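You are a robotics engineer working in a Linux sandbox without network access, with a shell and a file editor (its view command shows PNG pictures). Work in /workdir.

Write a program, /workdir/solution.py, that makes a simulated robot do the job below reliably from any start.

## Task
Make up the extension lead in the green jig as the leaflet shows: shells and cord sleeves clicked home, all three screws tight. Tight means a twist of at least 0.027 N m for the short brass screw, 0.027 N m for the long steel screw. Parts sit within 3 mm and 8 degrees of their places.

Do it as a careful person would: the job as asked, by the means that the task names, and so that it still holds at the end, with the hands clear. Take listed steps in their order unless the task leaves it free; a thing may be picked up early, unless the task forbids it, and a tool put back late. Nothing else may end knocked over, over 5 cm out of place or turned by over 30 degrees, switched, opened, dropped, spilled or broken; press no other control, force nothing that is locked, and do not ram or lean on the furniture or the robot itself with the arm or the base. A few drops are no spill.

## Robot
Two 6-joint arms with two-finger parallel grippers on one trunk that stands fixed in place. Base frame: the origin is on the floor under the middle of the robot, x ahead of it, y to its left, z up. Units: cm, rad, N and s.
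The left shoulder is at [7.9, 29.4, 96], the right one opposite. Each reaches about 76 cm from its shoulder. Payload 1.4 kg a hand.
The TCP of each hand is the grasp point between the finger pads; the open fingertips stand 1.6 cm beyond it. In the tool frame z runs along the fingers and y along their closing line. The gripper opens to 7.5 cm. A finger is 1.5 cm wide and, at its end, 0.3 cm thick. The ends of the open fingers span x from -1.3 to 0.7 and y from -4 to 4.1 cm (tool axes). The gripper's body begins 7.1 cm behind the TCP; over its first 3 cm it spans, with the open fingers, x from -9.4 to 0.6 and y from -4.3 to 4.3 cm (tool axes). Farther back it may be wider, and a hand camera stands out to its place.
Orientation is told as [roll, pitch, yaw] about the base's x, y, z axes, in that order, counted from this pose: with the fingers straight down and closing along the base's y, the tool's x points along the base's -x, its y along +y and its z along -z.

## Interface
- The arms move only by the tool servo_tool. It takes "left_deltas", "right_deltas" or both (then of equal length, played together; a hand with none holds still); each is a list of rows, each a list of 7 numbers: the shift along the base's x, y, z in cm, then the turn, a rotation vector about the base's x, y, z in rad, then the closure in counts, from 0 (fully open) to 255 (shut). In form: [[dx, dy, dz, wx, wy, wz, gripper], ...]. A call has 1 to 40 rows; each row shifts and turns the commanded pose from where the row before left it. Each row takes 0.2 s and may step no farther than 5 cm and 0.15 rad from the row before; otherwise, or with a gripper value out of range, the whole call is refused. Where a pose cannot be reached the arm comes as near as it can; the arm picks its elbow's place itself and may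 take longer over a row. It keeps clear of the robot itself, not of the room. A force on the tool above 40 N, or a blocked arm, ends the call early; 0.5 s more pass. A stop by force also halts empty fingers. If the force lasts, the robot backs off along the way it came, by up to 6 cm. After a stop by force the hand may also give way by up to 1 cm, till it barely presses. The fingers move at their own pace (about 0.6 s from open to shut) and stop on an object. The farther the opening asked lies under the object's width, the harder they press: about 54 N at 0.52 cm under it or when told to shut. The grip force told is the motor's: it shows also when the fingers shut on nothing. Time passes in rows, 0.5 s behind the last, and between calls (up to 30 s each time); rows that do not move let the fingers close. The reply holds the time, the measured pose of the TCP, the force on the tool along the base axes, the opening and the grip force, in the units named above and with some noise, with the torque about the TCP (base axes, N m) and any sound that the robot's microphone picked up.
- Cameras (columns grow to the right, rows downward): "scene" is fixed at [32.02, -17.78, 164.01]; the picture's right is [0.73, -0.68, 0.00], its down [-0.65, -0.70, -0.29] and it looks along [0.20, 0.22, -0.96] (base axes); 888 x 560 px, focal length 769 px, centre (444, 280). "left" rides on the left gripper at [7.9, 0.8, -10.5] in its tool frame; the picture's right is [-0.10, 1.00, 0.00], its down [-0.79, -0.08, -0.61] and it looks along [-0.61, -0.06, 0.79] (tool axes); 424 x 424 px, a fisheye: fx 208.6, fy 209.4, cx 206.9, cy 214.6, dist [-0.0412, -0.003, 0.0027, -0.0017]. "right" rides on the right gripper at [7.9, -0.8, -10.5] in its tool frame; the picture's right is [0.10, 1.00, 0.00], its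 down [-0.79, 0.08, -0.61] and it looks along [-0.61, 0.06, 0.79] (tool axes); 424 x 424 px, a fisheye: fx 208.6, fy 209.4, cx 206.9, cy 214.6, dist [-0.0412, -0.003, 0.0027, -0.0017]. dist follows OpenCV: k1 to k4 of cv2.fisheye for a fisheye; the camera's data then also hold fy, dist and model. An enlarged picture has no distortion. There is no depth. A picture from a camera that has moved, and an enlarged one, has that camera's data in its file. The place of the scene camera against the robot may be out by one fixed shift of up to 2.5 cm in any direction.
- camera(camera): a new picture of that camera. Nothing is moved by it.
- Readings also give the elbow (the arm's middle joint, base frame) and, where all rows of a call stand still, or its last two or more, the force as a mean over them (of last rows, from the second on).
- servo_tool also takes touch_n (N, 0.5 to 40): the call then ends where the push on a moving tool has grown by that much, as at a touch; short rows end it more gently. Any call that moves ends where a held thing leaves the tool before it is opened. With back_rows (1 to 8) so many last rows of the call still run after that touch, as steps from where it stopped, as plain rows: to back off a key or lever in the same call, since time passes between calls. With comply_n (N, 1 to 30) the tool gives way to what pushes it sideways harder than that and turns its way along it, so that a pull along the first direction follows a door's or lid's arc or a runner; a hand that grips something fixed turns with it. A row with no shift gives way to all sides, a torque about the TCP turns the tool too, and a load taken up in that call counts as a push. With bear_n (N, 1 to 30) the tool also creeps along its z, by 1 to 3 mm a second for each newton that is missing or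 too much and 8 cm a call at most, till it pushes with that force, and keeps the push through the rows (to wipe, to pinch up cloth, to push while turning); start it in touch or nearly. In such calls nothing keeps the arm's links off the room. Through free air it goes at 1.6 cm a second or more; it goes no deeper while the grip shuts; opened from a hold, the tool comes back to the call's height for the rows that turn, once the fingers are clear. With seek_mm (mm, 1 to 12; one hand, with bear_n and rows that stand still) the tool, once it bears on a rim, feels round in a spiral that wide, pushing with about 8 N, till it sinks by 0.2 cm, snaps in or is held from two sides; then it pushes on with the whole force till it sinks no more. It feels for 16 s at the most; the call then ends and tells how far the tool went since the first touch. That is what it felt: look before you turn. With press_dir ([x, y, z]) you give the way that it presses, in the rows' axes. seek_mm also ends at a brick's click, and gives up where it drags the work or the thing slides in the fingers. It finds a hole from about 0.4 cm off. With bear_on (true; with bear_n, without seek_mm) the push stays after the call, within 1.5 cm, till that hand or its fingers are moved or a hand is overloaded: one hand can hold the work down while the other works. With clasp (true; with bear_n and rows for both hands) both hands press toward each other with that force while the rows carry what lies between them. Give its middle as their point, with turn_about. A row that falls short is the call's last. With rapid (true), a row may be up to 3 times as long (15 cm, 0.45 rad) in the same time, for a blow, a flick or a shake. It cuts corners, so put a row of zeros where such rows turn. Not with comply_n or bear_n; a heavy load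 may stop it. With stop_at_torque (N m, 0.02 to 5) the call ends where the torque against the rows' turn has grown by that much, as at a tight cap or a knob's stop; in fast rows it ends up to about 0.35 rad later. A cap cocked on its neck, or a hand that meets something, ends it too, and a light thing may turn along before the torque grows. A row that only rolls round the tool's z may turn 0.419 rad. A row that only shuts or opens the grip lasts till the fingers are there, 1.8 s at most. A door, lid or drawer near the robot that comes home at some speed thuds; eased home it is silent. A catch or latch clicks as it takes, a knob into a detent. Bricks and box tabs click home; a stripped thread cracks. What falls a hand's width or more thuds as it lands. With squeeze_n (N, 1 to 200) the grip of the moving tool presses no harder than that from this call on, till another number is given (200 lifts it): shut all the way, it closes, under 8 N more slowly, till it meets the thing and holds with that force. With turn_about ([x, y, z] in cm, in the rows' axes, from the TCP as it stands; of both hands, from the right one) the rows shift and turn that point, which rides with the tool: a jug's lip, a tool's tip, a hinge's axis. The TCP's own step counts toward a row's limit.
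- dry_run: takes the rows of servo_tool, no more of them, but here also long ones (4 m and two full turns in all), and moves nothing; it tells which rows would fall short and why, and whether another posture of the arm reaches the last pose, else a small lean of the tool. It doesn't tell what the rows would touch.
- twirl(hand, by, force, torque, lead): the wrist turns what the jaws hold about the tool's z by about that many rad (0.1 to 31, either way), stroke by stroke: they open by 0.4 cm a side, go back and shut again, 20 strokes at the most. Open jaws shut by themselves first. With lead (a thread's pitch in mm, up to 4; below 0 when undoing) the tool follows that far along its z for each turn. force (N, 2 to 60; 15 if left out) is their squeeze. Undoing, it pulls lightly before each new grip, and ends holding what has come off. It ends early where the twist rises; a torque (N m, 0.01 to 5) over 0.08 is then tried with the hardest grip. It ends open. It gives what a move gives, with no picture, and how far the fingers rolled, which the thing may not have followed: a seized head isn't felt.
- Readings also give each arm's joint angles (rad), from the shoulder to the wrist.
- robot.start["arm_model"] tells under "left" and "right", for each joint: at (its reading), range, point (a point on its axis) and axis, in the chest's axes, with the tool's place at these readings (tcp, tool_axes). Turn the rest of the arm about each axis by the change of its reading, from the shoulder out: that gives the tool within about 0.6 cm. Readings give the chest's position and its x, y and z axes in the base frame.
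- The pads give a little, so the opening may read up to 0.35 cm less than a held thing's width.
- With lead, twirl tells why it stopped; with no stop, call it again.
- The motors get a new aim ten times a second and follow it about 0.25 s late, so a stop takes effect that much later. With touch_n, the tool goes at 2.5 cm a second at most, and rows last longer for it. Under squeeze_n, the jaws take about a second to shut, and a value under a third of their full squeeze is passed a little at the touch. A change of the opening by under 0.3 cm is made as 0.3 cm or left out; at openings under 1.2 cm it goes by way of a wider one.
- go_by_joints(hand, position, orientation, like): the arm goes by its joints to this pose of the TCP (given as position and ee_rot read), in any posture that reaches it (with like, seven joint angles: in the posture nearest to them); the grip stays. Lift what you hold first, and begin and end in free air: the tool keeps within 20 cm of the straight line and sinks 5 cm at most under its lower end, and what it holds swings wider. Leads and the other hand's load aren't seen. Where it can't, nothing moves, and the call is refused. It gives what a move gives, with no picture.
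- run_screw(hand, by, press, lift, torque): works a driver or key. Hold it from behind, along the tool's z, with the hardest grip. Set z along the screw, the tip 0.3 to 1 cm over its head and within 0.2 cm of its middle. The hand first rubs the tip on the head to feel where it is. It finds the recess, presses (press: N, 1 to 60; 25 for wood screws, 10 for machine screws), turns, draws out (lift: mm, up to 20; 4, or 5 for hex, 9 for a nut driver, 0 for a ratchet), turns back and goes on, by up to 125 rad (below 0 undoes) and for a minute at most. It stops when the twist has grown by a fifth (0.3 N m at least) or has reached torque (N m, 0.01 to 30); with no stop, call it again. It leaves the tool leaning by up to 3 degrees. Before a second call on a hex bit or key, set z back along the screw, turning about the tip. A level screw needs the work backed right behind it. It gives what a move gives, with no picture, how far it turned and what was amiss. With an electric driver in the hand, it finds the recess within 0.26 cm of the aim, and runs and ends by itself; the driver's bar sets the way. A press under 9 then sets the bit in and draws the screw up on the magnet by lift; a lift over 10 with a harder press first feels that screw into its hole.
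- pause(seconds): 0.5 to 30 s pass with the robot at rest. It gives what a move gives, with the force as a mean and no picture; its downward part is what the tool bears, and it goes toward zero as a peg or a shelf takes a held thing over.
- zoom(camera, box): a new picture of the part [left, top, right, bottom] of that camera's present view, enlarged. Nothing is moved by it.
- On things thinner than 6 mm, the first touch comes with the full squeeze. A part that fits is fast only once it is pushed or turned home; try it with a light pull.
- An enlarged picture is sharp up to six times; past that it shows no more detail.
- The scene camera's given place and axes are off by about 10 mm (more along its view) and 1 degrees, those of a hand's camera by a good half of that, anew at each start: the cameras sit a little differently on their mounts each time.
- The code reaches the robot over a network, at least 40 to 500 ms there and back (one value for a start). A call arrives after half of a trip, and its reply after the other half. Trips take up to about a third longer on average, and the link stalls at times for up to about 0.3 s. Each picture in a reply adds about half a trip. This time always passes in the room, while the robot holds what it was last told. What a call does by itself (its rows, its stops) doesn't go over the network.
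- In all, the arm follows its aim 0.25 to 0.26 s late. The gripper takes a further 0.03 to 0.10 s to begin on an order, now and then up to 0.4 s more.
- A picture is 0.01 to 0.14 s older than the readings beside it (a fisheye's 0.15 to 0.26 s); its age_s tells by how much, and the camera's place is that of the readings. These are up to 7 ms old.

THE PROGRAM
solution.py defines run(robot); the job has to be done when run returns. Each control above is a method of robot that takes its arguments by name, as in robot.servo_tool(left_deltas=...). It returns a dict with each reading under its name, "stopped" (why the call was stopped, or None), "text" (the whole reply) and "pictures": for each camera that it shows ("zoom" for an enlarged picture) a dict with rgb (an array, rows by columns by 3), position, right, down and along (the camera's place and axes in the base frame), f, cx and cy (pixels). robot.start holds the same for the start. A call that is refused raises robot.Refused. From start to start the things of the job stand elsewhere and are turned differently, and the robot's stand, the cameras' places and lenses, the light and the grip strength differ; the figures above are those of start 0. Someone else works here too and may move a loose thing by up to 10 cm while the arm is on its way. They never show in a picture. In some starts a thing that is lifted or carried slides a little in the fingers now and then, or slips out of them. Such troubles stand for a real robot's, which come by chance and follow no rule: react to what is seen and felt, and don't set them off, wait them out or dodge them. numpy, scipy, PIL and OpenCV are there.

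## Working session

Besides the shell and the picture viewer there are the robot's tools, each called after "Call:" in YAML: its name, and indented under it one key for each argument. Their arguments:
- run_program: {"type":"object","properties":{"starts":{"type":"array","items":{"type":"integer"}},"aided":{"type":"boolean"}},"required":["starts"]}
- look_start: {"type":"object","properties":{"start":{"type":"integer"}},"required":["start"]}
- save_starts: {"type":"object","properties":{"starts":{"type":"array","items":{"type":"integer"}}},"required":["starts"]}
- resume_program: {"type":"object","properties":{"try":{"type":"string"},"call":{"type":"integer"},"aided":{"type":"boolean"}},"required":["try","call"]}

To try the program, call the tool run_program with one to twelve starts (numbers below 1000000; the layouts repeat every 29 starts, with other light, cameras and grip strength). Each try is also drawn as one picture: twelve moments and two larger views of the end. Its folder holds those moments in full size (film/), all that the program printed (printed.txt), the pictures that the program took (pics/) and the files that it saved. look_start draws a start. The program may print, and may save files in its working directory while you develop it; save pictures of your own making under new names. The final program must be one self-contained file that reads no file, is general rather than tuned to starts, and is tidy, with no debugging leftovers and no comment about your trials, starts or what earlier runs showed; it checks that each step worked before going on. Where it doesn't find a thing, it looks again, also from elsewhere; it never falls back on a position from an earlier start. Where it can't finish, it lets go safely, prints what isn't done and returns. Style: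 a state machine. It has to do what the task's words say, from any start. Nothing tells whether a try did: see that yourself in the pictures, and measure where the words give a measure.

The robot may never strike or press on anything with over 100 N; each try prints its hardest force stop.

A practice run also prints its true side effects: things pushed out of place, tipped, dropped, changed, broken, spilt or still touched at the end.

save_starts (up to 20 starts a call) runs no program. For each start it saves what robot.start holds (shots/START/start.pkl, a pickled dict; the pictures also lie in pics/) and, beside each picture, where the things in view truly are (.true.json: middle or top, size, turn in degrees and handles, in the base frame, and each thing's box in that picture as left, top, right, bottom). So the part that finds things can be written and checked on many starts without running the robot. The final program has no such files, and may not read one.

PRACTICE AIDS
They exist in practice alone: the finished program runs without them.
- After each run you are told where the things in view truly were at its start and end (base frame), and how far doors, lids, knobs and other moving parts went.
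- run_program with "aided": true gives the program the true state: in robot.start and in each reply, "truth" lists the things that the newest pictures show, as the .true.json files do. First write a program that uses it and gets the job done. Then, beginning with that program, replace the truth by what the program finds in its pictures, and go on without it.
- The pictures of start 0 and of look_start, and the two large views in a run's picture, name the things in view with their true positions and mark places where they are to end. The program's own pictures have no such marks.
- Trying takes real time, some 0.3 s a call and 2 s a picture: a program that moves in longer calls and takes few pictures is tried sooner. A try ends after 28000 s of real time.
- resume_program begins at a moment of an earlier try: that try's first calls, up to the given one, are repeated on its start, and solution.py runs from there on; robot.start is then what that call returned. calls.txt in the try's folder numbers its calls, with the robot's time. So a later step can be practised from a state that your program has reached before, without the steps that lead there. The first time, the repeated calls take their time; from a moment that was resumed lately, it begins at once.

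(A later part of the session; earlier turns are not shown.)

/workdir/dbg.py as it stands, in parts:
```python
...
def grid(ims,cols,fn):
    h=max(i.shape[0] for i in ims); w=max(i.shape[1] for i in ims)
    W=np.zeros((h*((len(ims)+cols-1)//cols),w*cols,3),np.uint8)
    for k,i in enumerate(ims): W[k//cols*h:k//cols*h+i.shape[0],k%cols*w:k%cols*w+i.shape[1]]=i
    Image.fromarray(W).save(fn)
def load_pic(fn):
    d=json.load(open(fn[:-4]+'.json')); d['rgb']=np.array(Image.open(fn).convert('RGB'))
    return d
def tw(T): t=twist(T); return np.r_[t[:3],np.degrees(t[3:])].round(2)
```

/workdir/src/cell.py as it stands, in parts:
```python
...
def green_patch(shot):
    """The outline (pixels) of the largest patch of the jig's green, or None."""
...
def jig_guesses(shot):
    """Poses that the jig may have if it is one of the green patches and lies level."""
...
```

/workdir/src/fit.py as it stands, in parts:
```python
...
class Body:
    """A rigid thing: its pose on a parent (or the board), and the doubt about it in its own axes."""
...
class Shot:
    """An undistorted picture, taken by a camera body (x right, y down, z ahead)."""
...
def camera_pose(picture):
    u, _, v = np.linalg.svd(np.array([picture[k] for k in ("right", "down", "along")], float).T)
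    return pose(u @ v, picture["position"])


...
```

```bash
cd /workdir; cat src/parts.py src/hand.py src/arm.py
```

```text
from fit import *

# ---------------------------------------------------------------- the things of the job
# Board and jig axes: x toward the cord ends, y away from the robot, z up from the board's top.


def mirrored(*pieces):
    return [p * (1, s, 1) for p in pieces for s in (1, -1)]


def rounded(x0, x1, y0, y1, z0, z1, k):
    return np.vstack([box(x0, x1, y0 + k, y1 - k, z0 + k, z1 - k), box(x0 + k, x1 - k, y0, y1, z0 + k, z1 - k),
                      box(x0 + k, x1 - k, y0 + k, y1 - k, z0, z1)])


def wire(points, radius):
    pieces, a = [], np.arange(12) * np.pi / 6
    for p, q in zip(np.array(points[:-1]), np.array(points[1:])):
        t = unit(np.r_[q - p, 0])
        rim = radius * (np.outer(np.cos(a), (-t[1], t[0], 0)) + np.outer(np.sin(a), (0, 0, 1)))
        pieces.append(np.vstack([np.r_[p, 0] - 0.02 * t + rim, np.r_[q, 0] + 0.02 * t + rim]))
    return pieces


JIG_TOP, BLOCK_Y, PLUG_X, PLUG_Y = 1.4, -2.6, 2.2, 3.2
BLOCK_SEAM, PLUG_SEAM = 0.9, 0.7
BLOCK_SCREWS, PLUG_SCREW, RAIL_X, POLE_Y = (-1.9, 0.9), -0.46, -0.5, 0.95
DRIVER_STAND = np.array([-28.8, 6.3, 4.25])
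TABLE_Z = -1.0


def jig_pieces():
    def pin(x, y, top):
        return lathe([(JIG_TOP - 0.05, 0.197), (top - 0.31, 0.197), (top, 0.065)], x, y, 16)
    pieces = [rounded(-7.5, 7.5, -6.2, 6.2, 0.2, JIG_TOP, 0.11), box(-1.29, -0.95, 1.91, 4.49, 1.3, 1.9)]
    for s in (1, -1):
        pieces += [pin(x, BLOCK_Y + s * y, 2.8) for x, y in ((4.1, 2.1), (-4.1, 2.1), (5.05, 1.2), (-5.05, 1.2))]
        pieces += [pin(x, PLUG_Y + s * y, 2.6) for x, y in ((0.65, 1.65), (3.65, 1.2), (4.3, 0.75))]
    return pieces


def board_pieces():
    pieces = [box(-31.95, 37.95, -10.68, 10.65, TABLE_Z, 0),
              lathe([(-0.05, 1.4), (DRIVER_STAND[2], 1.4)], *DRIVER_STAND[:2], 24),
              box(-13.4, -13.0, -0.7, 2.3, -0.05, 0.6), box(-10.2, -9.8, -0.7, 2.3, -0.05, 0.6),
              box(-13.4, -9.5, 6.1, 7.9, -0.05, 0.6), box(-24.1, -16.9, 5.8, 8.6, -0.05, 0.6)]
    pieces += [lathe([(-0.05, 0.7), (0.9, 0.7)], -28.8, y, 16) for y in (-1.0, -4.5, -8.0)]
    for y in (-5.0, -8.5):
        for x in (-23.3, -17.7):
            pieces += [box(x - 0.4, x + 0.4, y - 0.59, y + 0.59, -0.05, 0.75)]
            pieces += [box(x - 0.4, x + 0.4, y + s * 0.29, y + s * 0.59, 0.7, 1.05) for s in (1, -1)]
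    for y in (-4.5, -8.0):
        pieces += [box(-12.8, -12.4, y - 0.39, y + 0.39, -0.05, 1.05), box(-10.9, -10.1, y - 0.39, y + 0.39, -0.05, 0.75)]
    for y in (3.2, -2.6):
        pieces += [box(14.8, 16.6, y - 0.5, y + 0.5, -0.05, 0.6), box(13.75, 14.15, y - 0.25, y + 0.25, -0.05, 0.95)]
    return pieces


def block_lower():
    h = BLOCK_SEAM
    pieces = [box(-4.79, 4.79, -1.83, 1.83, 0, 0.2), box(-4.79, -4.6, -1.83, 1.83, 0, h), box(4.09, 4.79, -1.83, 1.83, 0, 0.69)]
    pieces += mirrored(box(-4.79, 4.79, 1.63, 1.83, 0, h), box(4.09, 4.79, 0.3, 1.83, 0, h))
    pieces += [lathe([(0.15, 0.38), (0.89, 0.38)], x, 0, 16) for x in BLOCK_SCREWS]
    tab = ((0.28, 0.15), (0.43, 0.15), (0.43, 0.73), (0.4, 0.73), (0.28, 0.52))
    stop = ((3.75, 0.15), (3.93, 0.15), (3.93, 0.54), (3.88, 0.54), (3.75, 0.41))
    for s in (1, -1):
        pieces += mirrored(*[np.array([(x + d, POLE_Y + s * y, z) for d in (-0.3, 0.3) for y, z in tab]) for x in (-2.9, 1.9)])
        pieces += mirrored(np.array([(RAIL_X + s * x, POLE_Y + d, z) for d in (-0.25, 0.25) for x, z in stop]))
    return Solid(pieces, 0.1, [ring(x, 0, 0.89, 0.23, 12) for x in BLOCK_SCREWS])


def block_upper():
    a, b, h, k = 4.8, 1.85, 1.13, 0.11
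    body = np.vstack([box(-a, a, k - b, b - k, 0, h - k), box(k - a, a - k, -b, b, 0, h - k), box(k - a, a - k, k - b, b - k, 0, h)])
    holes = [ring(x, 0, h, 0.32, 16) for x in BLOCK_SCREWS]
    holes += [ring(RAIL_X + x, y, h, 0.246, 16) for x in (-2.8, 0, 2.8) for y in (POLE_Y, -POLE_Y)]
    return Solid([body], 0.1, holes)


PLUG_OUTLINE = ((-1.85, 1.43), (-1.68, 1.43), (-1.5, 1.37), (0.14, 1.37), (0.49, 1.28), (0.84, 0.98), (1.15, 0.86),
                (1.45, 0.86), (1.73, 0.96), (1.85, 0.96))


def plug_slab(height):
    return [prism([(x, s * y) for x, y in PLUG_OUTLINE[a:b] for s in (1, -1)], 0, height)
            for a, b in ((0, 3), (2, 6), (5, 7), (6, 8), (7, 10))]


def plug_lower():
    h = 0.68
    pieces = plug_slab(0.15)
    for (x0, y0), (x1, y1) in zip(PLUG_OUTLINE[:-1], PLUG_OUTLINE[1:]):
        pieces += mirrored(prism([(x0, y0), (x1, y1), (x1, y1 - 0.14), (x0, y0 - 0.14)], 0, h))
    pieces += [box(-1.85, -1.66, -0.74, 0.74, 0, h), box(-1.85, -1.66, -1.35, 1.35, 0, 0.49), box(1.16, 1.52, -0.8, 0.8, 0, 0.5),
               box(1.67, 1.85, -0.88, 0.88, 0, 0.5), lathe([(0.05, 0.38), (h, 0.38)], PLUG_SCREW, 0, 16)]
    pieces += mirrored(box(-1.85, -1.66, 1.17, 1.38, 0, h), box(-1.75, -0.76, 0.56, 0.66, 0, h), box(-0.75, -0.67, 0.65, 1.3, 0, 0.48),
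                       box(1.16, 1.52, 0.3, 0.8, 0, h), box(1.67, 1.85, 0.3, 0.88, 0, h))
    return Solid(pieces, 0.07, [ring(PLUG_SCREW, 0, h, 0.16, 12)])


def sleeve(bends, end):
    lead = [(-1.05, 0.1)] + bends
    return Solid([rounded(0, 1.8, -0.44, 0.44, -0.45, 0.45, 0.04), box(-1.07, 0.1, -0.25, 0.25, -0.1, 0.14)]
                 + mirrored(*wire(lead, 0.1), *wire([bends[-1], (end, POLE_Y)], 0.06)), 0.07)


def prong():
    pin = lathe([(-1.35, 0.1), (-1.2, 0.2), (0.68, 0.2)], 0.15, 0, 16)[:, ::-1]
    foot = np.vstack([box(0.63, 1.35, -0.25, 0.25, -0.25, -0.02), box(0.7, 1.28, -0.18, 0.18, -0.35, -0.02)])
    return Solid([pin, box(0.63, 0.97, -0.24, 0.24, -0.05, 0.35), foot], 0.05)


def rail():
    strip = np.vstack([box(-3.7, 3.7, -0.24, 0.24, -0.43, -0.27), box(-3.6, 3.6, -0.14, 0.14, -0.55, -0.27)])
    clips = mirrored(*[box(x - 0.4, x + 0.4, 0.16, 0.21, -0.3, 0.56) for x in (-2.8, 0, 2.8)])
    return Solid([strip, box(-3.18, 3.18, -0.03, 0.03, -0.3, 0.33)] + clips, 0.08)


def screw(length):
    """Its origin is the top of the head, and z points from the tip to the head."""
    return Solid([lathe([(-0.255, 0.272), (0, 0.272)], sides=16),
                  lathe([(-length, 0.04), (0.17 - length, 0.145), (-0.1, 0.145)], sides=12)], 0.04)


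def driver():
    """Its origin is the middle of the blade's edge."""
    return Solid([lathe([(0.9, 0.19), (6.4, 0.19)], sides=12), lathe([(6.18, 0.8), (6.4, 1.02), (7.42, 0.82)], sides=24),
                  lathe([(7.42, 0.82), (8.27, 1.03), (13.0, 1.04), (13.4, 0.62)], sides=24)], 0.15)


SOLIDS = {
    "jig": Solid(jig_pieces(), 0.12),
    "board": Solid(board_pieces(), 0.12, [ring(-28.8, y, 0.9, 0.19, 12) for y in (-1.0, -4.5, -8.0)]),
    "cream lower shell": block_lower(),
    "cream upper shell": block_upper(),
    "white lower shell": plug_lower(),
    "white upper shell": Solid(plug_slab(0.66), 0.07, [ring(PLUG_SCREW, 0, 0.68, 0.295, 16)]),
    "black sleeve": sleeve([(-1.24, 0.25), (-1.38, 0.86), (-1.53, POLE_Y), (-1.7, POLE_Y)], -2.11),
    "white sleeve": sleeve([(-1.36, 0.24), (-1.94, 0.82), (-2.29, POLE_Y), (-2.73, POLE_Y)], -3.13),
    "prong": prong(),
    "rail": rail(),
    "steel screw": screw(1.8),
    "brass screw": screw(1.4),
    "screwdriver": driver(),
}
from parts import *

# ---------------------------------------------------------------- the hand, in tool axes

TIP_Z, EDGE_X, OPEN = 1.6, 0.7, 7.5


def finger_pieces():
    """The finger on the +y side, with the inner face of its tip at y = 0."""
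    def section(z, back, outer):
        inner = 0.046 * (TIP_Z - z)
        return [(EDGE_X, inner + 0.05, z), (EDGE_X - 0.05, inner, z), (EDGE_X, outer - 0.05, z), (EDGE_X - 0.05, outer, z),
                (back, inner, z), (back, outer * (1 if z > 0 else 0.85), z)]
    end = [(x, y, TIP_Z) for x in (0.54, -0.45) for y in (0.025, 0.277)]
    levels = [section(*s) for s in ((1.46, -0.6, 0.327), (-1.16, -3.05, 0.79), (-3.1, -4.68, 1.6), (-4.6, -6.85, 2.23), (-5.9, -9.6, 2.4))]
    return [np.array(end + levels[0] + levels[1])] + [np.array(a + b) for a, b in zip(levels[1:-1], levels[2:])]


def finger(sign):
    pieces = [p * (1, sign, 1) for p in finger_pieces()]
    solid = Solid(pieces[:2], 0.12, plain=pieces[2:] + [box(-9.6, 0.8, 0, sign * 2.4, -7.1, -5.3)])
    solid.sharp[:] = False
    return solid


def palm(side):
    y = 0.8 * SIDES[side]
    return Solid([], plain=[box(-9.6, 0.8, -4.3, 4.3, -9.0, -6.2), lathe([(-26, 3.0), (-9, 3.0)], -TCP_OFFSET, 0, 8),
                            box(-9.4, -7, -1.5, 1.5, -11, -9), box(-2, 8.5, y - 0.5, y + 0.5, -12.7, -11.7)])


def camera_mount(side):
    s = SIDES[side]
    return camera_pose(dict(position=(7.9, 0.8 * s, -10.5), right=(-0.1 * s, 1, 0), down=(-0.79, -0.08 * s, -0.61),
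                            along=(-0.61, -0.06 * s, 0.79)))


FINGERS = {sign: finger(sign) for sign in (1, -1)}
CAMERA_HOUSING = Solid([], plain=[box(-1.2, 1.2, -1.2, 1.2, -2.6, -0.2)])
from hand import *

# ---------------------------------------------------------------- one arm

STIFFNESS = np.array([80.0, 80.0, 80.0, 11.0, 11.0, 11.0])
JOINT_OFFSET = np.radians([1.0, 1.0, 1.0, 2.0, 2.0, 2.5])
JOINT_SLOP = np.radians([0.09, 0.07, 0.09, 0.14, 0.14, 0.18])
FISHEYE_F, FISHEYE_K1 = 209.0, -0.043


class Stuck(Exception):
    """A step could not be done as it was meant."""


def between(A, B, t):
    return pose(rot(t * rotvec(B[:3, :3] @ A[:3, :3].T)) @ A[:3, :3], A[:3, 3] + t * (B[:3, 3] - A[:3, 3]))


def raised(T, z):
    return shift(0, 0, z) @ T


class Arm:
    """Keeps the command, the readings and a filter's estimate of where the hand truly is.

    The filter's state is the place of the arm's base on the board, a fixed offset of each joint,
    and a slop of each joint that is forgotten as the arm moves.
    """

    def __init__(self, robot, side):
        self.robot, self.side = robot, side
        self.command = self.read = read_pose(side, robot.start)
        self.q = inverse(side, self.read)
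        picture = robot.start["pictures"][side]
        self.told_mount = inv(self.read) @ camera_pose(picture)
        self.lens = (picture["f"], np.array([picture["cx"], picture["cy"]]))
        self.base, self.errors = np.eye(4), np.zeros(12)
        self.P = np.diag(np.r_[np.zeros(6), JOINT_OFFSET, JOINT_SLOP] ** 2)
        self.hand = Body(self.read, palm(side))
        self.camera = Body(self.told_mount, None, self.hand)
        self.housing = Body(self.told_mount, CAMERA_HOUSING, self.hand)
        self.fingers = [Body(np.eye(4), FINGERS[sign], self.hand) for sign in (1, -1)]
        self.opening, self.squeeze, self.held = OPEN, None, None
        self.take(robot.start)

    @property
    def bodies(self):
        return [self.hand, self.housing] + self.fingers

    @property
    def T(self):
        return self.hand.T

    # ---- estimate

    def take(self, reply):
        self.width, self.grip_force = reply[self.side + "_grip_width"], reply[self.side + "_grip_force"]
        force = reply.get(self.side + "_mean force", reply[self.side + "_ft_force"])
        self.force = self.base[:3, :3] @ force
        self.torque = self.base[:3, :3] @ reply[self.side + "_torque"]
        for body, sign in zip(self.fingers, (1, -1)):
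            body.T = shift(0, sign * self.width / 2, 0)
        self.moved_to(read_pose(self.side, reply))

    def moved_to(self, read):
        q = inverse(self.side, read)
        q = self.q if q is None else q
        step = np.abs(q - self.q)
        kept = np.r_[np.ones(12), np.exp(-step.max() / 0.25 - 0.15 * np.minimum(step / 0.004, 1))]
        self.errors[6:] *= kept[12:]
        self.P = self.P * np.outer(kept, kept) + np.diag(np.r_[np.zeros(12), JOINT_SLOP ** 2 * (1 - kept[12:] ** 2)])
        self.read, self.q = read, q
        self.predict()

    def predict(self):
        q = self.q + self.errors[:6] + self.errors[6:]
        T = forward(self.side, q)
        joints = adjoint(pose(T[:3, :3].T)) @ jacobian(self.side, q)
        self.rates = np.hstack([adjoint(inv(T)), joints, joints])
        self.hand.T = self.predicted = self.base @ T
        self.hand.cov = self.predicted_cov = self.rates @ self.P @ self.rates.T + 1e-9 * np.eye(6)

    def learn(self):
        """Take over into the filter what a fit has made of the hand's pose."""
        gain = self.P @ self.rates.T @ np.linalg.inv(self.predicted_cov)
        fitted = self.hand.T
        self.P = self.P - gain @ (self.predicted_cov - self.hand.cov) @ gain.T
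        for _ in range(2):
            change = gain @ twist(inv(self.predicted) @ fitted)
            self.base, self.errors = self.base @ motion(change[:6]), self.errors + change[6:]
            self.predict()

    def joints_for(self, T):
        """The joint readings at which the hand would be at T, or None."""
        q = inverse(self.side, inv(self.base) @ T)
        return None if q is None else q - self.errors[:6] - self.errors[6:]

    def pose_at(self, q):
        return self.base @ forward(self.side, q + self.errors[:6] + self.errors[6:])

    # ---- pictures

    def picture(self, point, radius):
        """An enlarged picture of a ball of that radius round the point."""
        p = apply(inv(self.camera.world), point)
        off = np.arctan2(np.hypot(p[0], p[1]), p[2])
        f, centre = self.lens
        middle = centre + f * off * (1 + FISHEYE_K1 * off ** 2) * p[:2] / max(np.hypot(p[0], p[1]), 1e-6)
        half = int(np.clip(f * np.arctan(radius / np.linalg.norm(p)), 35, 150))
        u, v = (int(c) for c in np.clip(middle, 50 + half, 374 - half))
        picture = self.robot.zoom(camera=self.side, box=[u - half, v - half, u + half, v + half])["pictures"]["zoom"]
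        self.moved_to(camera_pose(picture) @ inv(self.told_mount))
        return Shot(picture, self.camera)

    # ---- motion

    def rows(self, commands):
        rows, last = [], self.command
        for T in commands:
            rows.append([*(T[:3, 3] - last[:3, 3]), *rotvec(T[:3, :3] @ last[:3, :3].T), 255 * (1 - self.opening / OPEN)])
            last = T
        return [[float(v) for v in row] for row in rows]

    def send(self, commands, **options):
        """Play commanded poses (base frame), one a row."""
        if self.squeeze is not None:
            options["squeeze_n"], self.squeeze = self.squeeze, None
        for k in range(0, len(commands), 40):
            part = commands[k:k + 40]
            reply = self.robot.servo_tool(**{self.side + "_deltas": self.rows(part)}, **options)
            self.command, self.reply = part[-1], reply
            self.take(reply)
            if reply["stopped"]:
                self.command = self.read
                return reply["stopped"]
        return None

    def follow(self, postures, speed=1.0):
        """Go through joint postures, easing in and out."""
        start = inverse(self.side, self.command)
        knots = np.array([self.q if start is None else start] + list(postures))
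        fine = np.vstack([np.linspace(a, b, 12, endpoint=False) for a, b in zip(knots[:-1], knots[1:])] + [knots[-1:]])
        poses = [forward(self.side, q) for q in fine]
        steps = [twist(inv(A) @ B) for A, B in zip(poses[:-1], poses[1:])]
        cost = np.r_[0, np.cumsum([max(np.linalg.norm(s[:3]) / 2.6, np.linalg.norm(s[3:]) / 0.105, 1e-6) for s in steps])]
        count = int(cost[-1] / speed) + 4
        pace = np.minimum(np.minimum(np.arange(count) + 1, count - np.arange(count)), 3)
        times = np.cumsum(pace) / pace.sum() * cost[-1]
        path = np.array([np.interp(times, cost, column) for column in fine.T]).T
        return self.send([forward(self.side, q) for q in path] + [forward(self.side, knots[-1])])

    def glide(self, change, step=0.25, rest=1, **options):
        """Move the command in a straight line by a change of pose told on the board."""
        end = inv(self.base) @ change @ self.base @ self.command
        s = twist(inv(self.command) @ end)
        count = int(max(np.linalg.norm(s[:3]) / step, np.linalg.norm(s[3:]) / min(0.1, step / 8))) + 1
        return self.send([between(self.command, end, (k + 1) / count) for k in range(count)] + [end] * rest, **options)

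    def miss(self, T, point):
        """How far the hand's point (tool axes) and its turn are from where the pose T has them."""
        return apply(T, point) - apply(self.T, point), rotvec(T[:3, :3] @ self.T[:3, :3].T)

    def nudge(self, offset, turn=(0, 0, 0), point=(0, 0, TIP_Z), **options):
        pivot = apply(self.T, point)
        return self.glide(pose(rot(turn), pivot + offset) @ pose(None, -pivot), **options)

    def settle(self, T, point=(0, 0, TIP_Z), within=(0.04, 0.04, 0.08), angle=0.012, tries=8):
        """Correct by the readings till the point is that near (board axes) to where T has it."""
        for k in range(tries + 1):
            offset, turn = self.miss(T, point)
            if (np.abs(offset) < within).all() and np.linalg.norm(turn) < angle:
                return True
            if k < tries:
                gain = 0.9 if np.linalg.norm(offset) > 0.25 else 0.65
                self.nudge(gain * offset, 0.7 * turn, point, step=0.3)
        return False

    def grip(self, opening, squeeze=None):
        self.opening, self.squeeze = float(np.clip(opening, 0, OPEN)), squeeze
        self.send([self.command] * 2)

    def give(self, force, point=(0, 0, TIP_Z)):
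        """The change of the command (on the board) at which the soft joints press the point with that force."""
        J = jacobian(self.side, self.q, apply(self.read, point))[:3]
        bend = J.T @ (self.base[:3, :3].T @ force) / 100 / STIFFNESS
        return self.base @ forward(self.side, self.q + bend) @ inv(self.base @ forward(self.side, self.q))
```

```bash
cd /workdir; cat src/cell.py solution.py dev.py show.py dbg.py last.sh
```

```text
from arm import *

# ---------------------------------------------------------------- the work place as the robot knows it

HOMES = {
    "cream lower shell": shift(-20.5, 7.2, 0.6), "white lower shell": shift(-11.5, 7.0, 0.6),
    "white upper shell": shift(-11.5, 0.8, 0.6), "black sleeve": shift(14.8, -2.6, 1.05),
    "white sleeve": shift(14.8, 3.2, 1.05), "screwdriver": shift(*DRIVER_STAND[:2], 0.0),
}


class Part(Body):
    def __init__(self, kind, T):
        super().__init__(T, SOLIDS[kind])
        self.kind = kind


def green_patch(shot):
    """The outline (pixels) of the largest patch of the jig's green, or None."""
    r, g, b = np.moveaxis(cv2.GaussianBlur(shot.image, (0, 0), 1.5), 2, 0)
    mask = ((g > 1.15 * r + 2) & (g > 0.88 * b) & (g < 170)).astype(np.uint8)
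    mask = cv2.morphologyEx(mask, cv2.MORPH_OPEN, np.ones((5, 5), np.uint8))
    outlines = cv2.findContours(mask, cv2.RETR_EXTERNAL, cv2.CHAIN_APPROX_NONE)[0]
    return [o[:, 0].astype(float) for o in sorted(outlines, key=cv2.contourArea, reverse=True)[:3] if cv2.contourArea(o) > 500]


def jig_guesses(shot):
    """Poses that the jig may have if it is one of the green patches and lies level."""
    eye = shot.camera.world[:3, 3]
    for outline in green_patch(shot):
        rays = shot.rays(outline)
        if rays[:, 2].max() < -0.05:
            flat = (rays[:, :2] / -rays[:, 2:]).astype(np.float32)
            middle, (a, b), angle = cv2.minAreaRect(flat * 100)
            drop = 100 * (15.0 + 12.4 + 0.8) / (a + b)
            for turn in (0, 180):
                yaw = np.radians(angle + turn + (90 if a < b else 0))
                yield pose(rz(yaw), np.r_[eye[:2] + np.array(middle) * drop / 100, eye[2] - drop - JIG_TOP])


class Cell:
    """The arms and all known bodies; every pose is told in the board's frame."""

    def __init__(self, robot):
        self.robot = robot
        self.arms = {side: Arm(robot, side) for side in SIDES}
        self.board, self.jig = Part("board", np.eye(4)), Part("jig", np.eye(4))
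        self.parts = []

    def other(self, arm):
        return self.arms["left" if arm.side == "right" else "right"]

    @property
    def things(self):
        return [self.board, self.jig] + self.parts

    @property
    def screens(self):
        return self.things + [body for arm in self.arms.values() for body in arm.bodies]

    def note(self, *what):
        """A hook for following the program's work."""

    def calibrate_camera(self, arm):
        """Find the camera's true place on the hand from its view of the fingers at three openings."""
        views = []
        for opening in (4.0, 1.2, OPEN):
            arm.grip(opening)
            shot = arm.picture(apply(arm.T, (0, 0, 0.3)), 3.0 + opening / 4)
            fingers = [Body(f.T, f.solid, arm.hand) for f in arm.fingers]
            views.append((shot, fingers, fingers))
        arm.camera.T = arm.told_mount
        arm.camera.doubt((0.4, 0.4, 0.8, 0.009, 0.009, 0.009), anew=True)
        fit = Fit(views, [arm.camera]).search(6, depths=(-1.3, 0, 1.3)).keep()
        self.note("camera", arm, fit)
        return fit.share() > 0.55

    def find_board(self, arm):
        """Find the jig and the board from wherever the arm is; the arm's base is placed by them."""
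        shot = arm.picture(apply(arm.camera.world, (0, -2, 20)), 16)
        seen, best = [self.board, self.jig], (0.0, None, None)
        held = arm.T
        for guess in list(jig_guesses(shot)):
            arm.hand.T = inv(guess) @ held
            arm.hand.doubt((1.0, 1.0, 1.5, 0.05, 0.05, 0.05), np.eye(4), anew=True)
            fit = Fit([(shot, seen, seen + arm.bodies)], [arm.hand]).search(4)
            self.note("board", arm, fit)
            level = (arm.T @ inv(held))[2, 2] > 0.99
            if level and fit.share() > best[0]:
                best = (fit.share(), arm.T @ inv(held), fit)
        if best[0] > 0.45:
            base = best[1] @ arm.base
            upright = rz(np.arctan2(base[1, 0], base[0, 0]))
            base = pose(upright, -upright @ inv(base)[:3, 3])
            for each in self.arms.values():
                each.base = base
                each.P[:6, :6] = np.diag([1.5, 1.5, 1.5, 0.008, 0.008, 0.04]) ** 2
        for each in self.arms.values():
            each.predict()
        return best[0] > 0.45

    def look(self, arm, point, radius, free=(), search=False):
        """Take a picture; place the hand, and the free bodies, by it. Returns the fit, or None if it fails."""
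        return self.place_by([(arm, arm.picture(point, radius))], free, search)

    def place_by(self, shots, free=(), search=False):
        arms = list(dict.fromkeys(arm for arm, _ in shots))
        views = [(shot, [b for b in self.things if b in free or b.parent not in (arm.hand,)], self.screens) for arm, shot in shots]
        fit = Fit(views, [arm.hand for arm in arms] + list(free))
        fit = fit.search(4) if search else fit.solve((6, 4, 2.5, 1.6, 1.0))
        if fit.share() < 0.45 and not search:
            fit.undo()
            fit.search(4)
        self.note("look", arms[0], fit)
        if fit.share() < 0.45:
            fit.undo()
            return None
        fit.keep()
        for arm in arms:
            arm.learn()
        return fit
import sys; sys.path.insert(0,'/workdir')
from dev import *
def run(robot):
    cell=Cell(Proxy(robot))
    for arm in cell.arms.values():
        cell.calibrate_camera(arm); log(arm.side,'mount',tw(inv(arm.told_mount)@arm.camera.T),np.sqrt(np.diag(arm.camera.cov)))
    ok=cell.find_board(cell.arms['right']); log(ok,tw(inv(cell.arms['right'].base)))
    for arm in cell.arms.values():
        cell.look(arm,(0,0,0) if arm.side=='right' else (-15,0,0),14,search=True); log(tw(inv(arm.base)),np.degrees(arm.errors[:6]))
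"""development harness: logging, overlays, checkpoints"""
import os
os.environ['OMP_NUM_THREADS']='1'; os.environ['OPENBLAS_NUM_THREADS']='1'
import sys; sys.path.insert(0,'/workdir'); sys.path.insert(0,'/workdir/src')
from dbg import *
from cell import *
cv2.setNumThreads(1)
LOG=None; N=[0]; ROB=[None]; T0=time.time()
def log(*a):
    global LOG
    if LOG is None: LOG=open('log.txt','w'); os.makedirs('dbg',exist_ok=True)
    print('[%d %.0fs]'%(ROB[0].calls if ROB[0] else 0,ROB[0].t if ROB[0] else 0),*[(np.round(x,3) if isinstance(x,(float,np.floating,np.ndarray)) else x) for x in a],file=LOG,flush=True)
class Proxy:
    def __init__(s,r,calls=0): s.r=r; s.start=r.start; s.calls=calls; s.t=0; s.Refused=r.Refused; s.truth={}; s.see(r.start); ROB[0]=s
    def see(s,r):
        s.t=r.get('time_s',s.t)
        if r.get('truth'): s.last_truth=r['truth']
    def __getattr__(s,k):
        if k.startswith('__') or k in('r','last_truth'): raise AttributeError(k)
        def f(**a):
            r=getattr(s.r,k)(**a); s.calls+=1; s.see(r)
            if r.get('stopped'): log('STOPPED',r['stopped'])
            for l in r['text'].split('\n'):
                if 'sound' in l or 'heard' in l or 'click' in l or 'thud' in l or 'crack' in l: log('SOUND',l[:200])
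            return r
        return f
def short(b): return getattr(b,'kind','f')
def note(self,what,*a):
    if len(a)>=2 and isinstance(a[1],Fit):
        arm,fit=a[:2]; N[0]+=1
        log(what,'#%d'%N[0],arm.side,'%.2f'%fit.share(),'u2=%.1f'%(fit.u@fit.u),' '.join('%s:%.2f/%d'%(short(b).replace(' shell','').replace(' ','_'),fit.share(b),fit.length[b]) for b in fit.seen if fit.length[b]>1),'|',' '.join(str(tw(inv(s)@b.T)) for s,b in zip(fit.start,fit.free)),*a[2:])
        ims=[overlay(sh,seen,scr,label='#%d %s %.2f'%(N[0],what,fit.share())) for sh,seen,scr in fit.views]
        Image.fromarray(np.hstack(ims)).save('dbg/%04d.jpg'%N[0],quality=92)
    else: log(what,*a)
Cell.note=note
def snap(cell,point,half=74,name=''):
    """scene camera zoom near a board point, for my own eyes"""
    r=cell.robot; p=r.start['pictures'].get('scene') or cell.scene; cell.scene=p
    d=apply(inv(cell.arms['right'].base),point)-p['position']; z=d@p['along']; u,v=p['f']*(d@p['right'])/z+p['cx'],p['f']*(d@p['down'])/z+p['cy']
    h=int(half*.63); u=int(np.clip(u,half,888-half)); v=int(np.clip(v,h,560-h)); N[0]+=1
    q=r.zoom(camera='scene',box=[u-half,v-h,u+half,v+h]); Image.fromarray(q['pictures']['zoom']['rgb']).save('dbg/%04d.jpg'%N[0],quality=92); log('snap #%d'%N[0],name); return q
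class Pk(pickle.Pickler):
    def persistent_id(s,o):
        if isinstance(o,Proxy): return 'robot'
        if isinstance(o,Solid):
            for k,v in SOLIDS.items():
                if v is o: return 'S:'+k
            for k,v in FINGERS.items():
                if v is o: return 'F:%d'%k
def save(obj,name):
    log('CHECKPOINT',name); Pk(open('cp_%s.pkl'%name,'wb')).dump((obj,ROB[0].calls))
def load(robot,fn):
    px=Proxy(robot)
    class U(pickle.Unpickler):
        def persistent_load(s,i): return px if i=='robot' else SOLIDS[i[2:]] if i[0]=='S' else FINGERS[int(i[2:])]
    obj,px.calls=U(open(fn,'rb')).load(); return obj
import sys,glob
from dbg import *
run=sys.argv[1]; run=sorted(glob.glob('/workdir/runs/*'))[-1] if run=='-' else glob.glob('/workdir/runs/*'+run+'*')[-1]
cols=int(sys.argv[2]); ims=[]
for a in sys.argv[3:]:
    for n in (range(int(a.split('-')[0]),int(a.split('-')[1])+1) if '-' in a else [int(a)]):
        im=np.array(Image.open(run+'/dbg/%04d.jpg'%n))
        if im.shape[0]==424: ims+=[im[:,k:k+424] for k in range(0,im.shape[1],424)]
        else: ims.append(cv2.resize(im[:,164:724],(424,424),interpolation=cv2.INTER_AREA))
grid(ims,cols,'/workdir/pics/a.png')
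import sys; sys.path.insert(0,'/workdir/src')
from hand import *
import pickle,json,glob,time
from PIL import Image
np.set_printoptions(precision=3,suppress=True,linewidth=170)
COL=[(255,0,0),(0,60,255),(0,255,0),(255,0,255),(0,255,255),(255,255,0)]
def overlay(shot,bodies,screens=None,scale=1,gamma=.8,label=None):
    im=cv2.resize(np.ascontiguousarray(shot.rgb),None,fx=scale,fy=scale,interpolation=cv2.INTER_CUBIC); im=(255*(im/255.)**gamma).astype(np.uint8)
    for k,b in enumerate(bodies):
        if b.solid is None or not len(b.solid.points): continue
        for p in (Edges(shot,b,bodies if screens is None else screens,1500).pixels+.5)*scale-.5:
            x,y=int(round(p[0])),int(round(p[1]))
            if 0<=x<im.shape[1] and 0<=y<im.shape[0]: im[y,x]=COL[k%6]
    if label: cv2.putText(im,label,(3,14),0,.45,(0,0,0),3,cv2.LINE_AA); cv2.putText(im,label,(3,14),0,.45,(255,255,255),1,cv2.LINE_AA)
    return im
def grid(ims,cols,fn):
    h=max(i.shape[0] for i in ims); w=max(i.shape[1] for i in ims)
    W=np.zeros((h*((len(ims)+cols-1)//cols),w*cols,3),np.uint8)
    for k,i in enumerate(ims): W[k//cols*h:k//cols*h+i.shape[0],k%cols*w:k%cols*w+i.shape[1]]=i
    Image.fromarray(W).save(fn)
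def load_pic(fn):
    d=json.load(open(fn[:-4]+'.json')); d['rgb']=np.array(Image.open(fn).convert('RGB'))
    return d
def tw(T): t=twist(T); return np.r_[t[:3],np.degrees(t[3:])].round(2)
ls -d /workdir/runs/* | tail -1
```

View /workdir/start0/pics/000_scene.png

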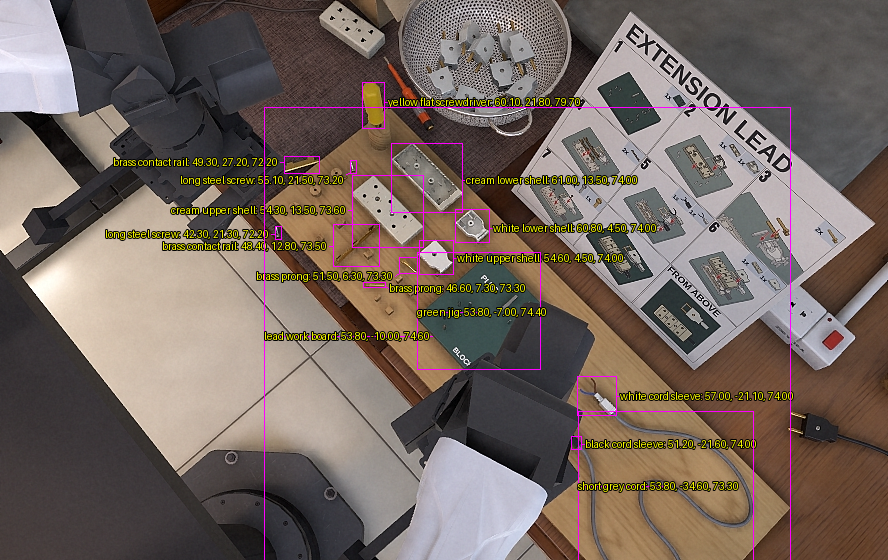

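```bash
cd /workdir; cat runs/016_start3/log.txt runs/016_start0/log.txt | cut -c1-220; ls runs/016_start3/dbg runs/016_start0/dbg; python3 - <<'E'
from dbg import *
ims=[]
for s in (0,3,15,1,5,7,9,12):
    ims.append(np.array(Image.open(f'shots/{s}/pics/000_right.png').convert('RGB')))
grid(ims,4,'pics/a.png')
E
```

```text
[6 4s] camera #1 left 0.57 u2=2.1 f:0.56/467 f:0.71/453 f:0.45/540 f:0.56/546 f:0.50/374 f:0.65/347 | [ 0.13  0.5  -0.04  0.22 -0.15 -0.23]
[6 4s] left mount [ 0.13  0.5  -0.04  0.22 -0.15 -0.23] [0.012 0.019 0.009 0.002 0.001 0.001]
[12 10s] camera #2 right 0.64 u2=3.9 f:0.67/457 f:0.71/445 f:0.50/507 f:0.50/509 f:0.78/365 f:0.76/364 | [ 0.23  0.08 -1.17 -0.32 -0.18  0.48]
[12 10s] right mount [ 0.23  0.08 -1.17 -0.32 -0.18  0.48] [0.014 0.023 0.01  0.002 0.001 0.001]
[13 10s] board #3 right 0.00 u2=0.0  | [0. 0. 0. 0. 0. 0.]
[13 10s] board #4 right 0.00 u2=0.0  | [0. 0. 0. 0. 0. 0.]
[13 10s] False [0. 0. 0. 0. 0. 0.]
[14 10s] look #5 left 0.29 u2=6.2 board:0.37/1317 jig:0.10/562 | [ 0.53 -1.45 -0.39  4.42  1.26  2.66]
[14 10s] [0. 0. 0. 0. 0. 0.] [0. 0. 0. 0. 0. 0.]
[15 10s] look #6 right 0.00 u2=0.0  | [0. 0. 0. 0. 0. 0.]
[15 10s] [0. 0. 0. 0. 0. 0.] [0. 0. 0. 0. 0. 0.]
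[6 4s] camera #1 left 0.59 u2=2.1 f:0.48/443 f:0.74/473 f:0.49/548 f:0.58/546 f:0.52/351 f:0.77/364 | [-0.19  0.34  0.16  0.05 -0.09  0.53]
[6 4s] left mount [-0.19  0.34  0.16  0.05 -0.09  0.53] [0.012 0.018 0.009 0.001 0.001 0.001]
[12 11s] camera #2 right 0.60 u2=1.5 f:0.66/414 f:0.70/472 f:0.42/548 f:0.46/539 f:0.65/310 f:0.82/370 | [-0.16  0.03  0.42  0.21 -0.45 -0.17]
[12 11s] right mount [-0.16  0.03  0.42  0.21 -0.45 -0.17] [0.011 0.018 0.008 0.002 0.001 0.001]
[13 11s] board #3 right 0.29 u2=11.8 board:0.18/350 jig:0.44/265 | [-5.11  2.09 -0.78  1.36  7.08  0.72]
[13 11s] board #4 right 0.29 u2=15.8 board:0.20/336 jig:0.40/269 | [-6.36 -0.36 -0.57 -2.51  8.36  0.39]
[13 11s] False [0. 0. 0. 0. 0. 0.]
[14 11s] look #5 left 0.13 u2=3.0 board:0.13/1253 | [-0.79 -0.9  -0.57  2.95 -2.19 -1.26]
[14 11s] [0. 0. 0. 0. 0. 0.] [0. 0. 0. 0. 0. 0.]
[15 11s] look #6 right 0.39 u2=11.5 board:0.39/1317 | [-0.44 -1.75  0.32  4.91 -0.67  6.21]
[15 11s] [0. 0. 0. 0. 0. 0.] [0. 0. 0. 0. 0. 0.]
runs/016_start0/dbg:
0001.jpg
0002.jpg
0003.jpg
0004.jpg
0005.jpg
0006.jpg

runs/016_start3/dbg:
0001.jpg
0002.jpg
0003.jpg
0004.jpg
0005.jpg
0006.jpg
```

View /workdir/pics/a.png

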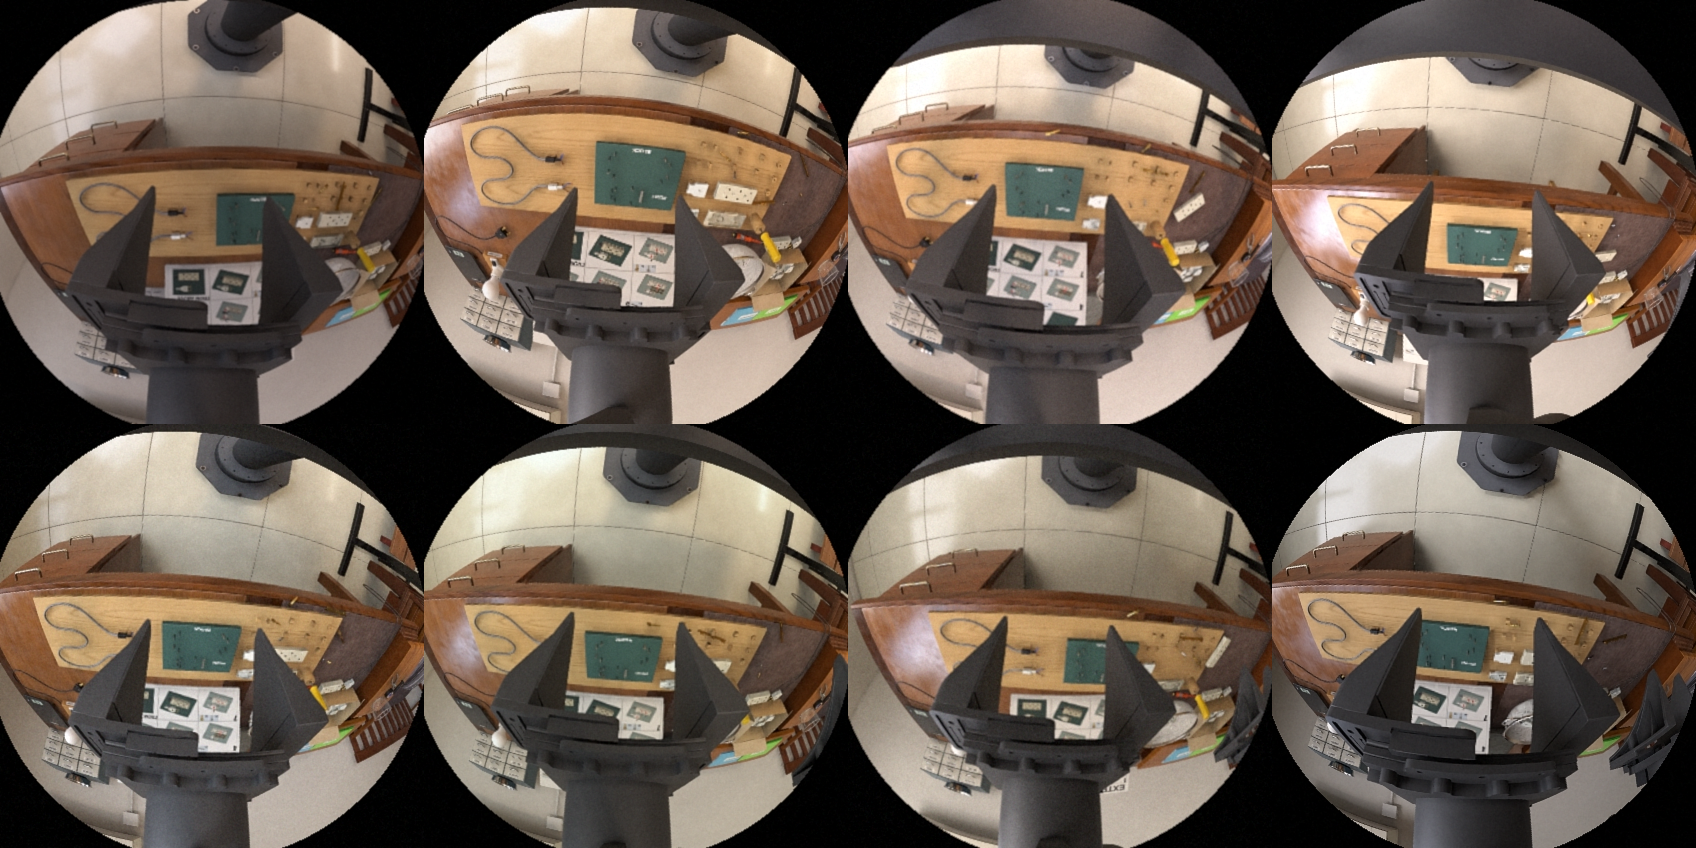

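```bash
cd /workdir; ls runs/016_start3/pics runs/016_start0/pics | head -50; python3 - <<'E'
from dbg import *
from cell import *
ims=[]
for s in (0,3):
    fs=sorted(glob.glob(f'runs/016_start{s}/pics/*zoom*.png'))
    p=load_pic(fs[6]); sh=Shot(p,Body(camera_pose(p)))
    im=p['rgb'].copy()
    for o in green_patch(sh): cv2.polylines(im,[o.astype(np.int32)],True,(255,0,0))
    ims.append(im); print(p['f'],p['cx'],p['cy'],[tw(g) for g in jig_guesses(sh)])
    ims.append(np.array(Image.open(f'runs/016_start{s}/dbg/0003.jpg')))
grid(ims,4,'pics/a.png')
E
```

```text
runs/016_start0/pics:
000_left.json
000_left.png
000_right.json
000_right.png
000_scene.json
000_scene.png
002_zoom.json
002_zoom.png
004_zoom.json
004_zoom.png
006_zoom.json
006_zoom.png
009_zoom.json
009_zoom.png
011_zoom.json
011_zoom.png
013_zoom.json
013_zoom.png
014_zoom.json
014_zoom.png
015_zoom.json
015_zoom.png
017_zoom.json
017_zoom.png

runs/016_start3/pics:
000_left.json
000_left.png
000_right.json
000_right.png
000_scene.json
000_scene.png
002_zoom.json
002_zoom.png
004_zoom.json
004_zoom.png
006_zoom.json
006_zoom.png
009_zoom.json
009_zoom.png
011_zoom.json
011_zoom.png
013_zoom.json
013_zoom.png
014_zoom.json
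014_zoom.png
015_zoom.json
015_zoom.png
017_zoom.json
173.7 214.3 262.1 [array([63.37, -3.82, 59.76,  0.  ,  0.  ,  7.89]), array([  63.37,   -3.82,   59.76,   -0.  ,   -0.  , -172.11])]
173.7 214.3 262.1 [array([ 45.3 , -16.56,  67.95,   0.  ,   0.  ,  88.94]), array([ 45.3 , -16.56,  67.95,  -0.  ,  -0.  , -91.06])]
```

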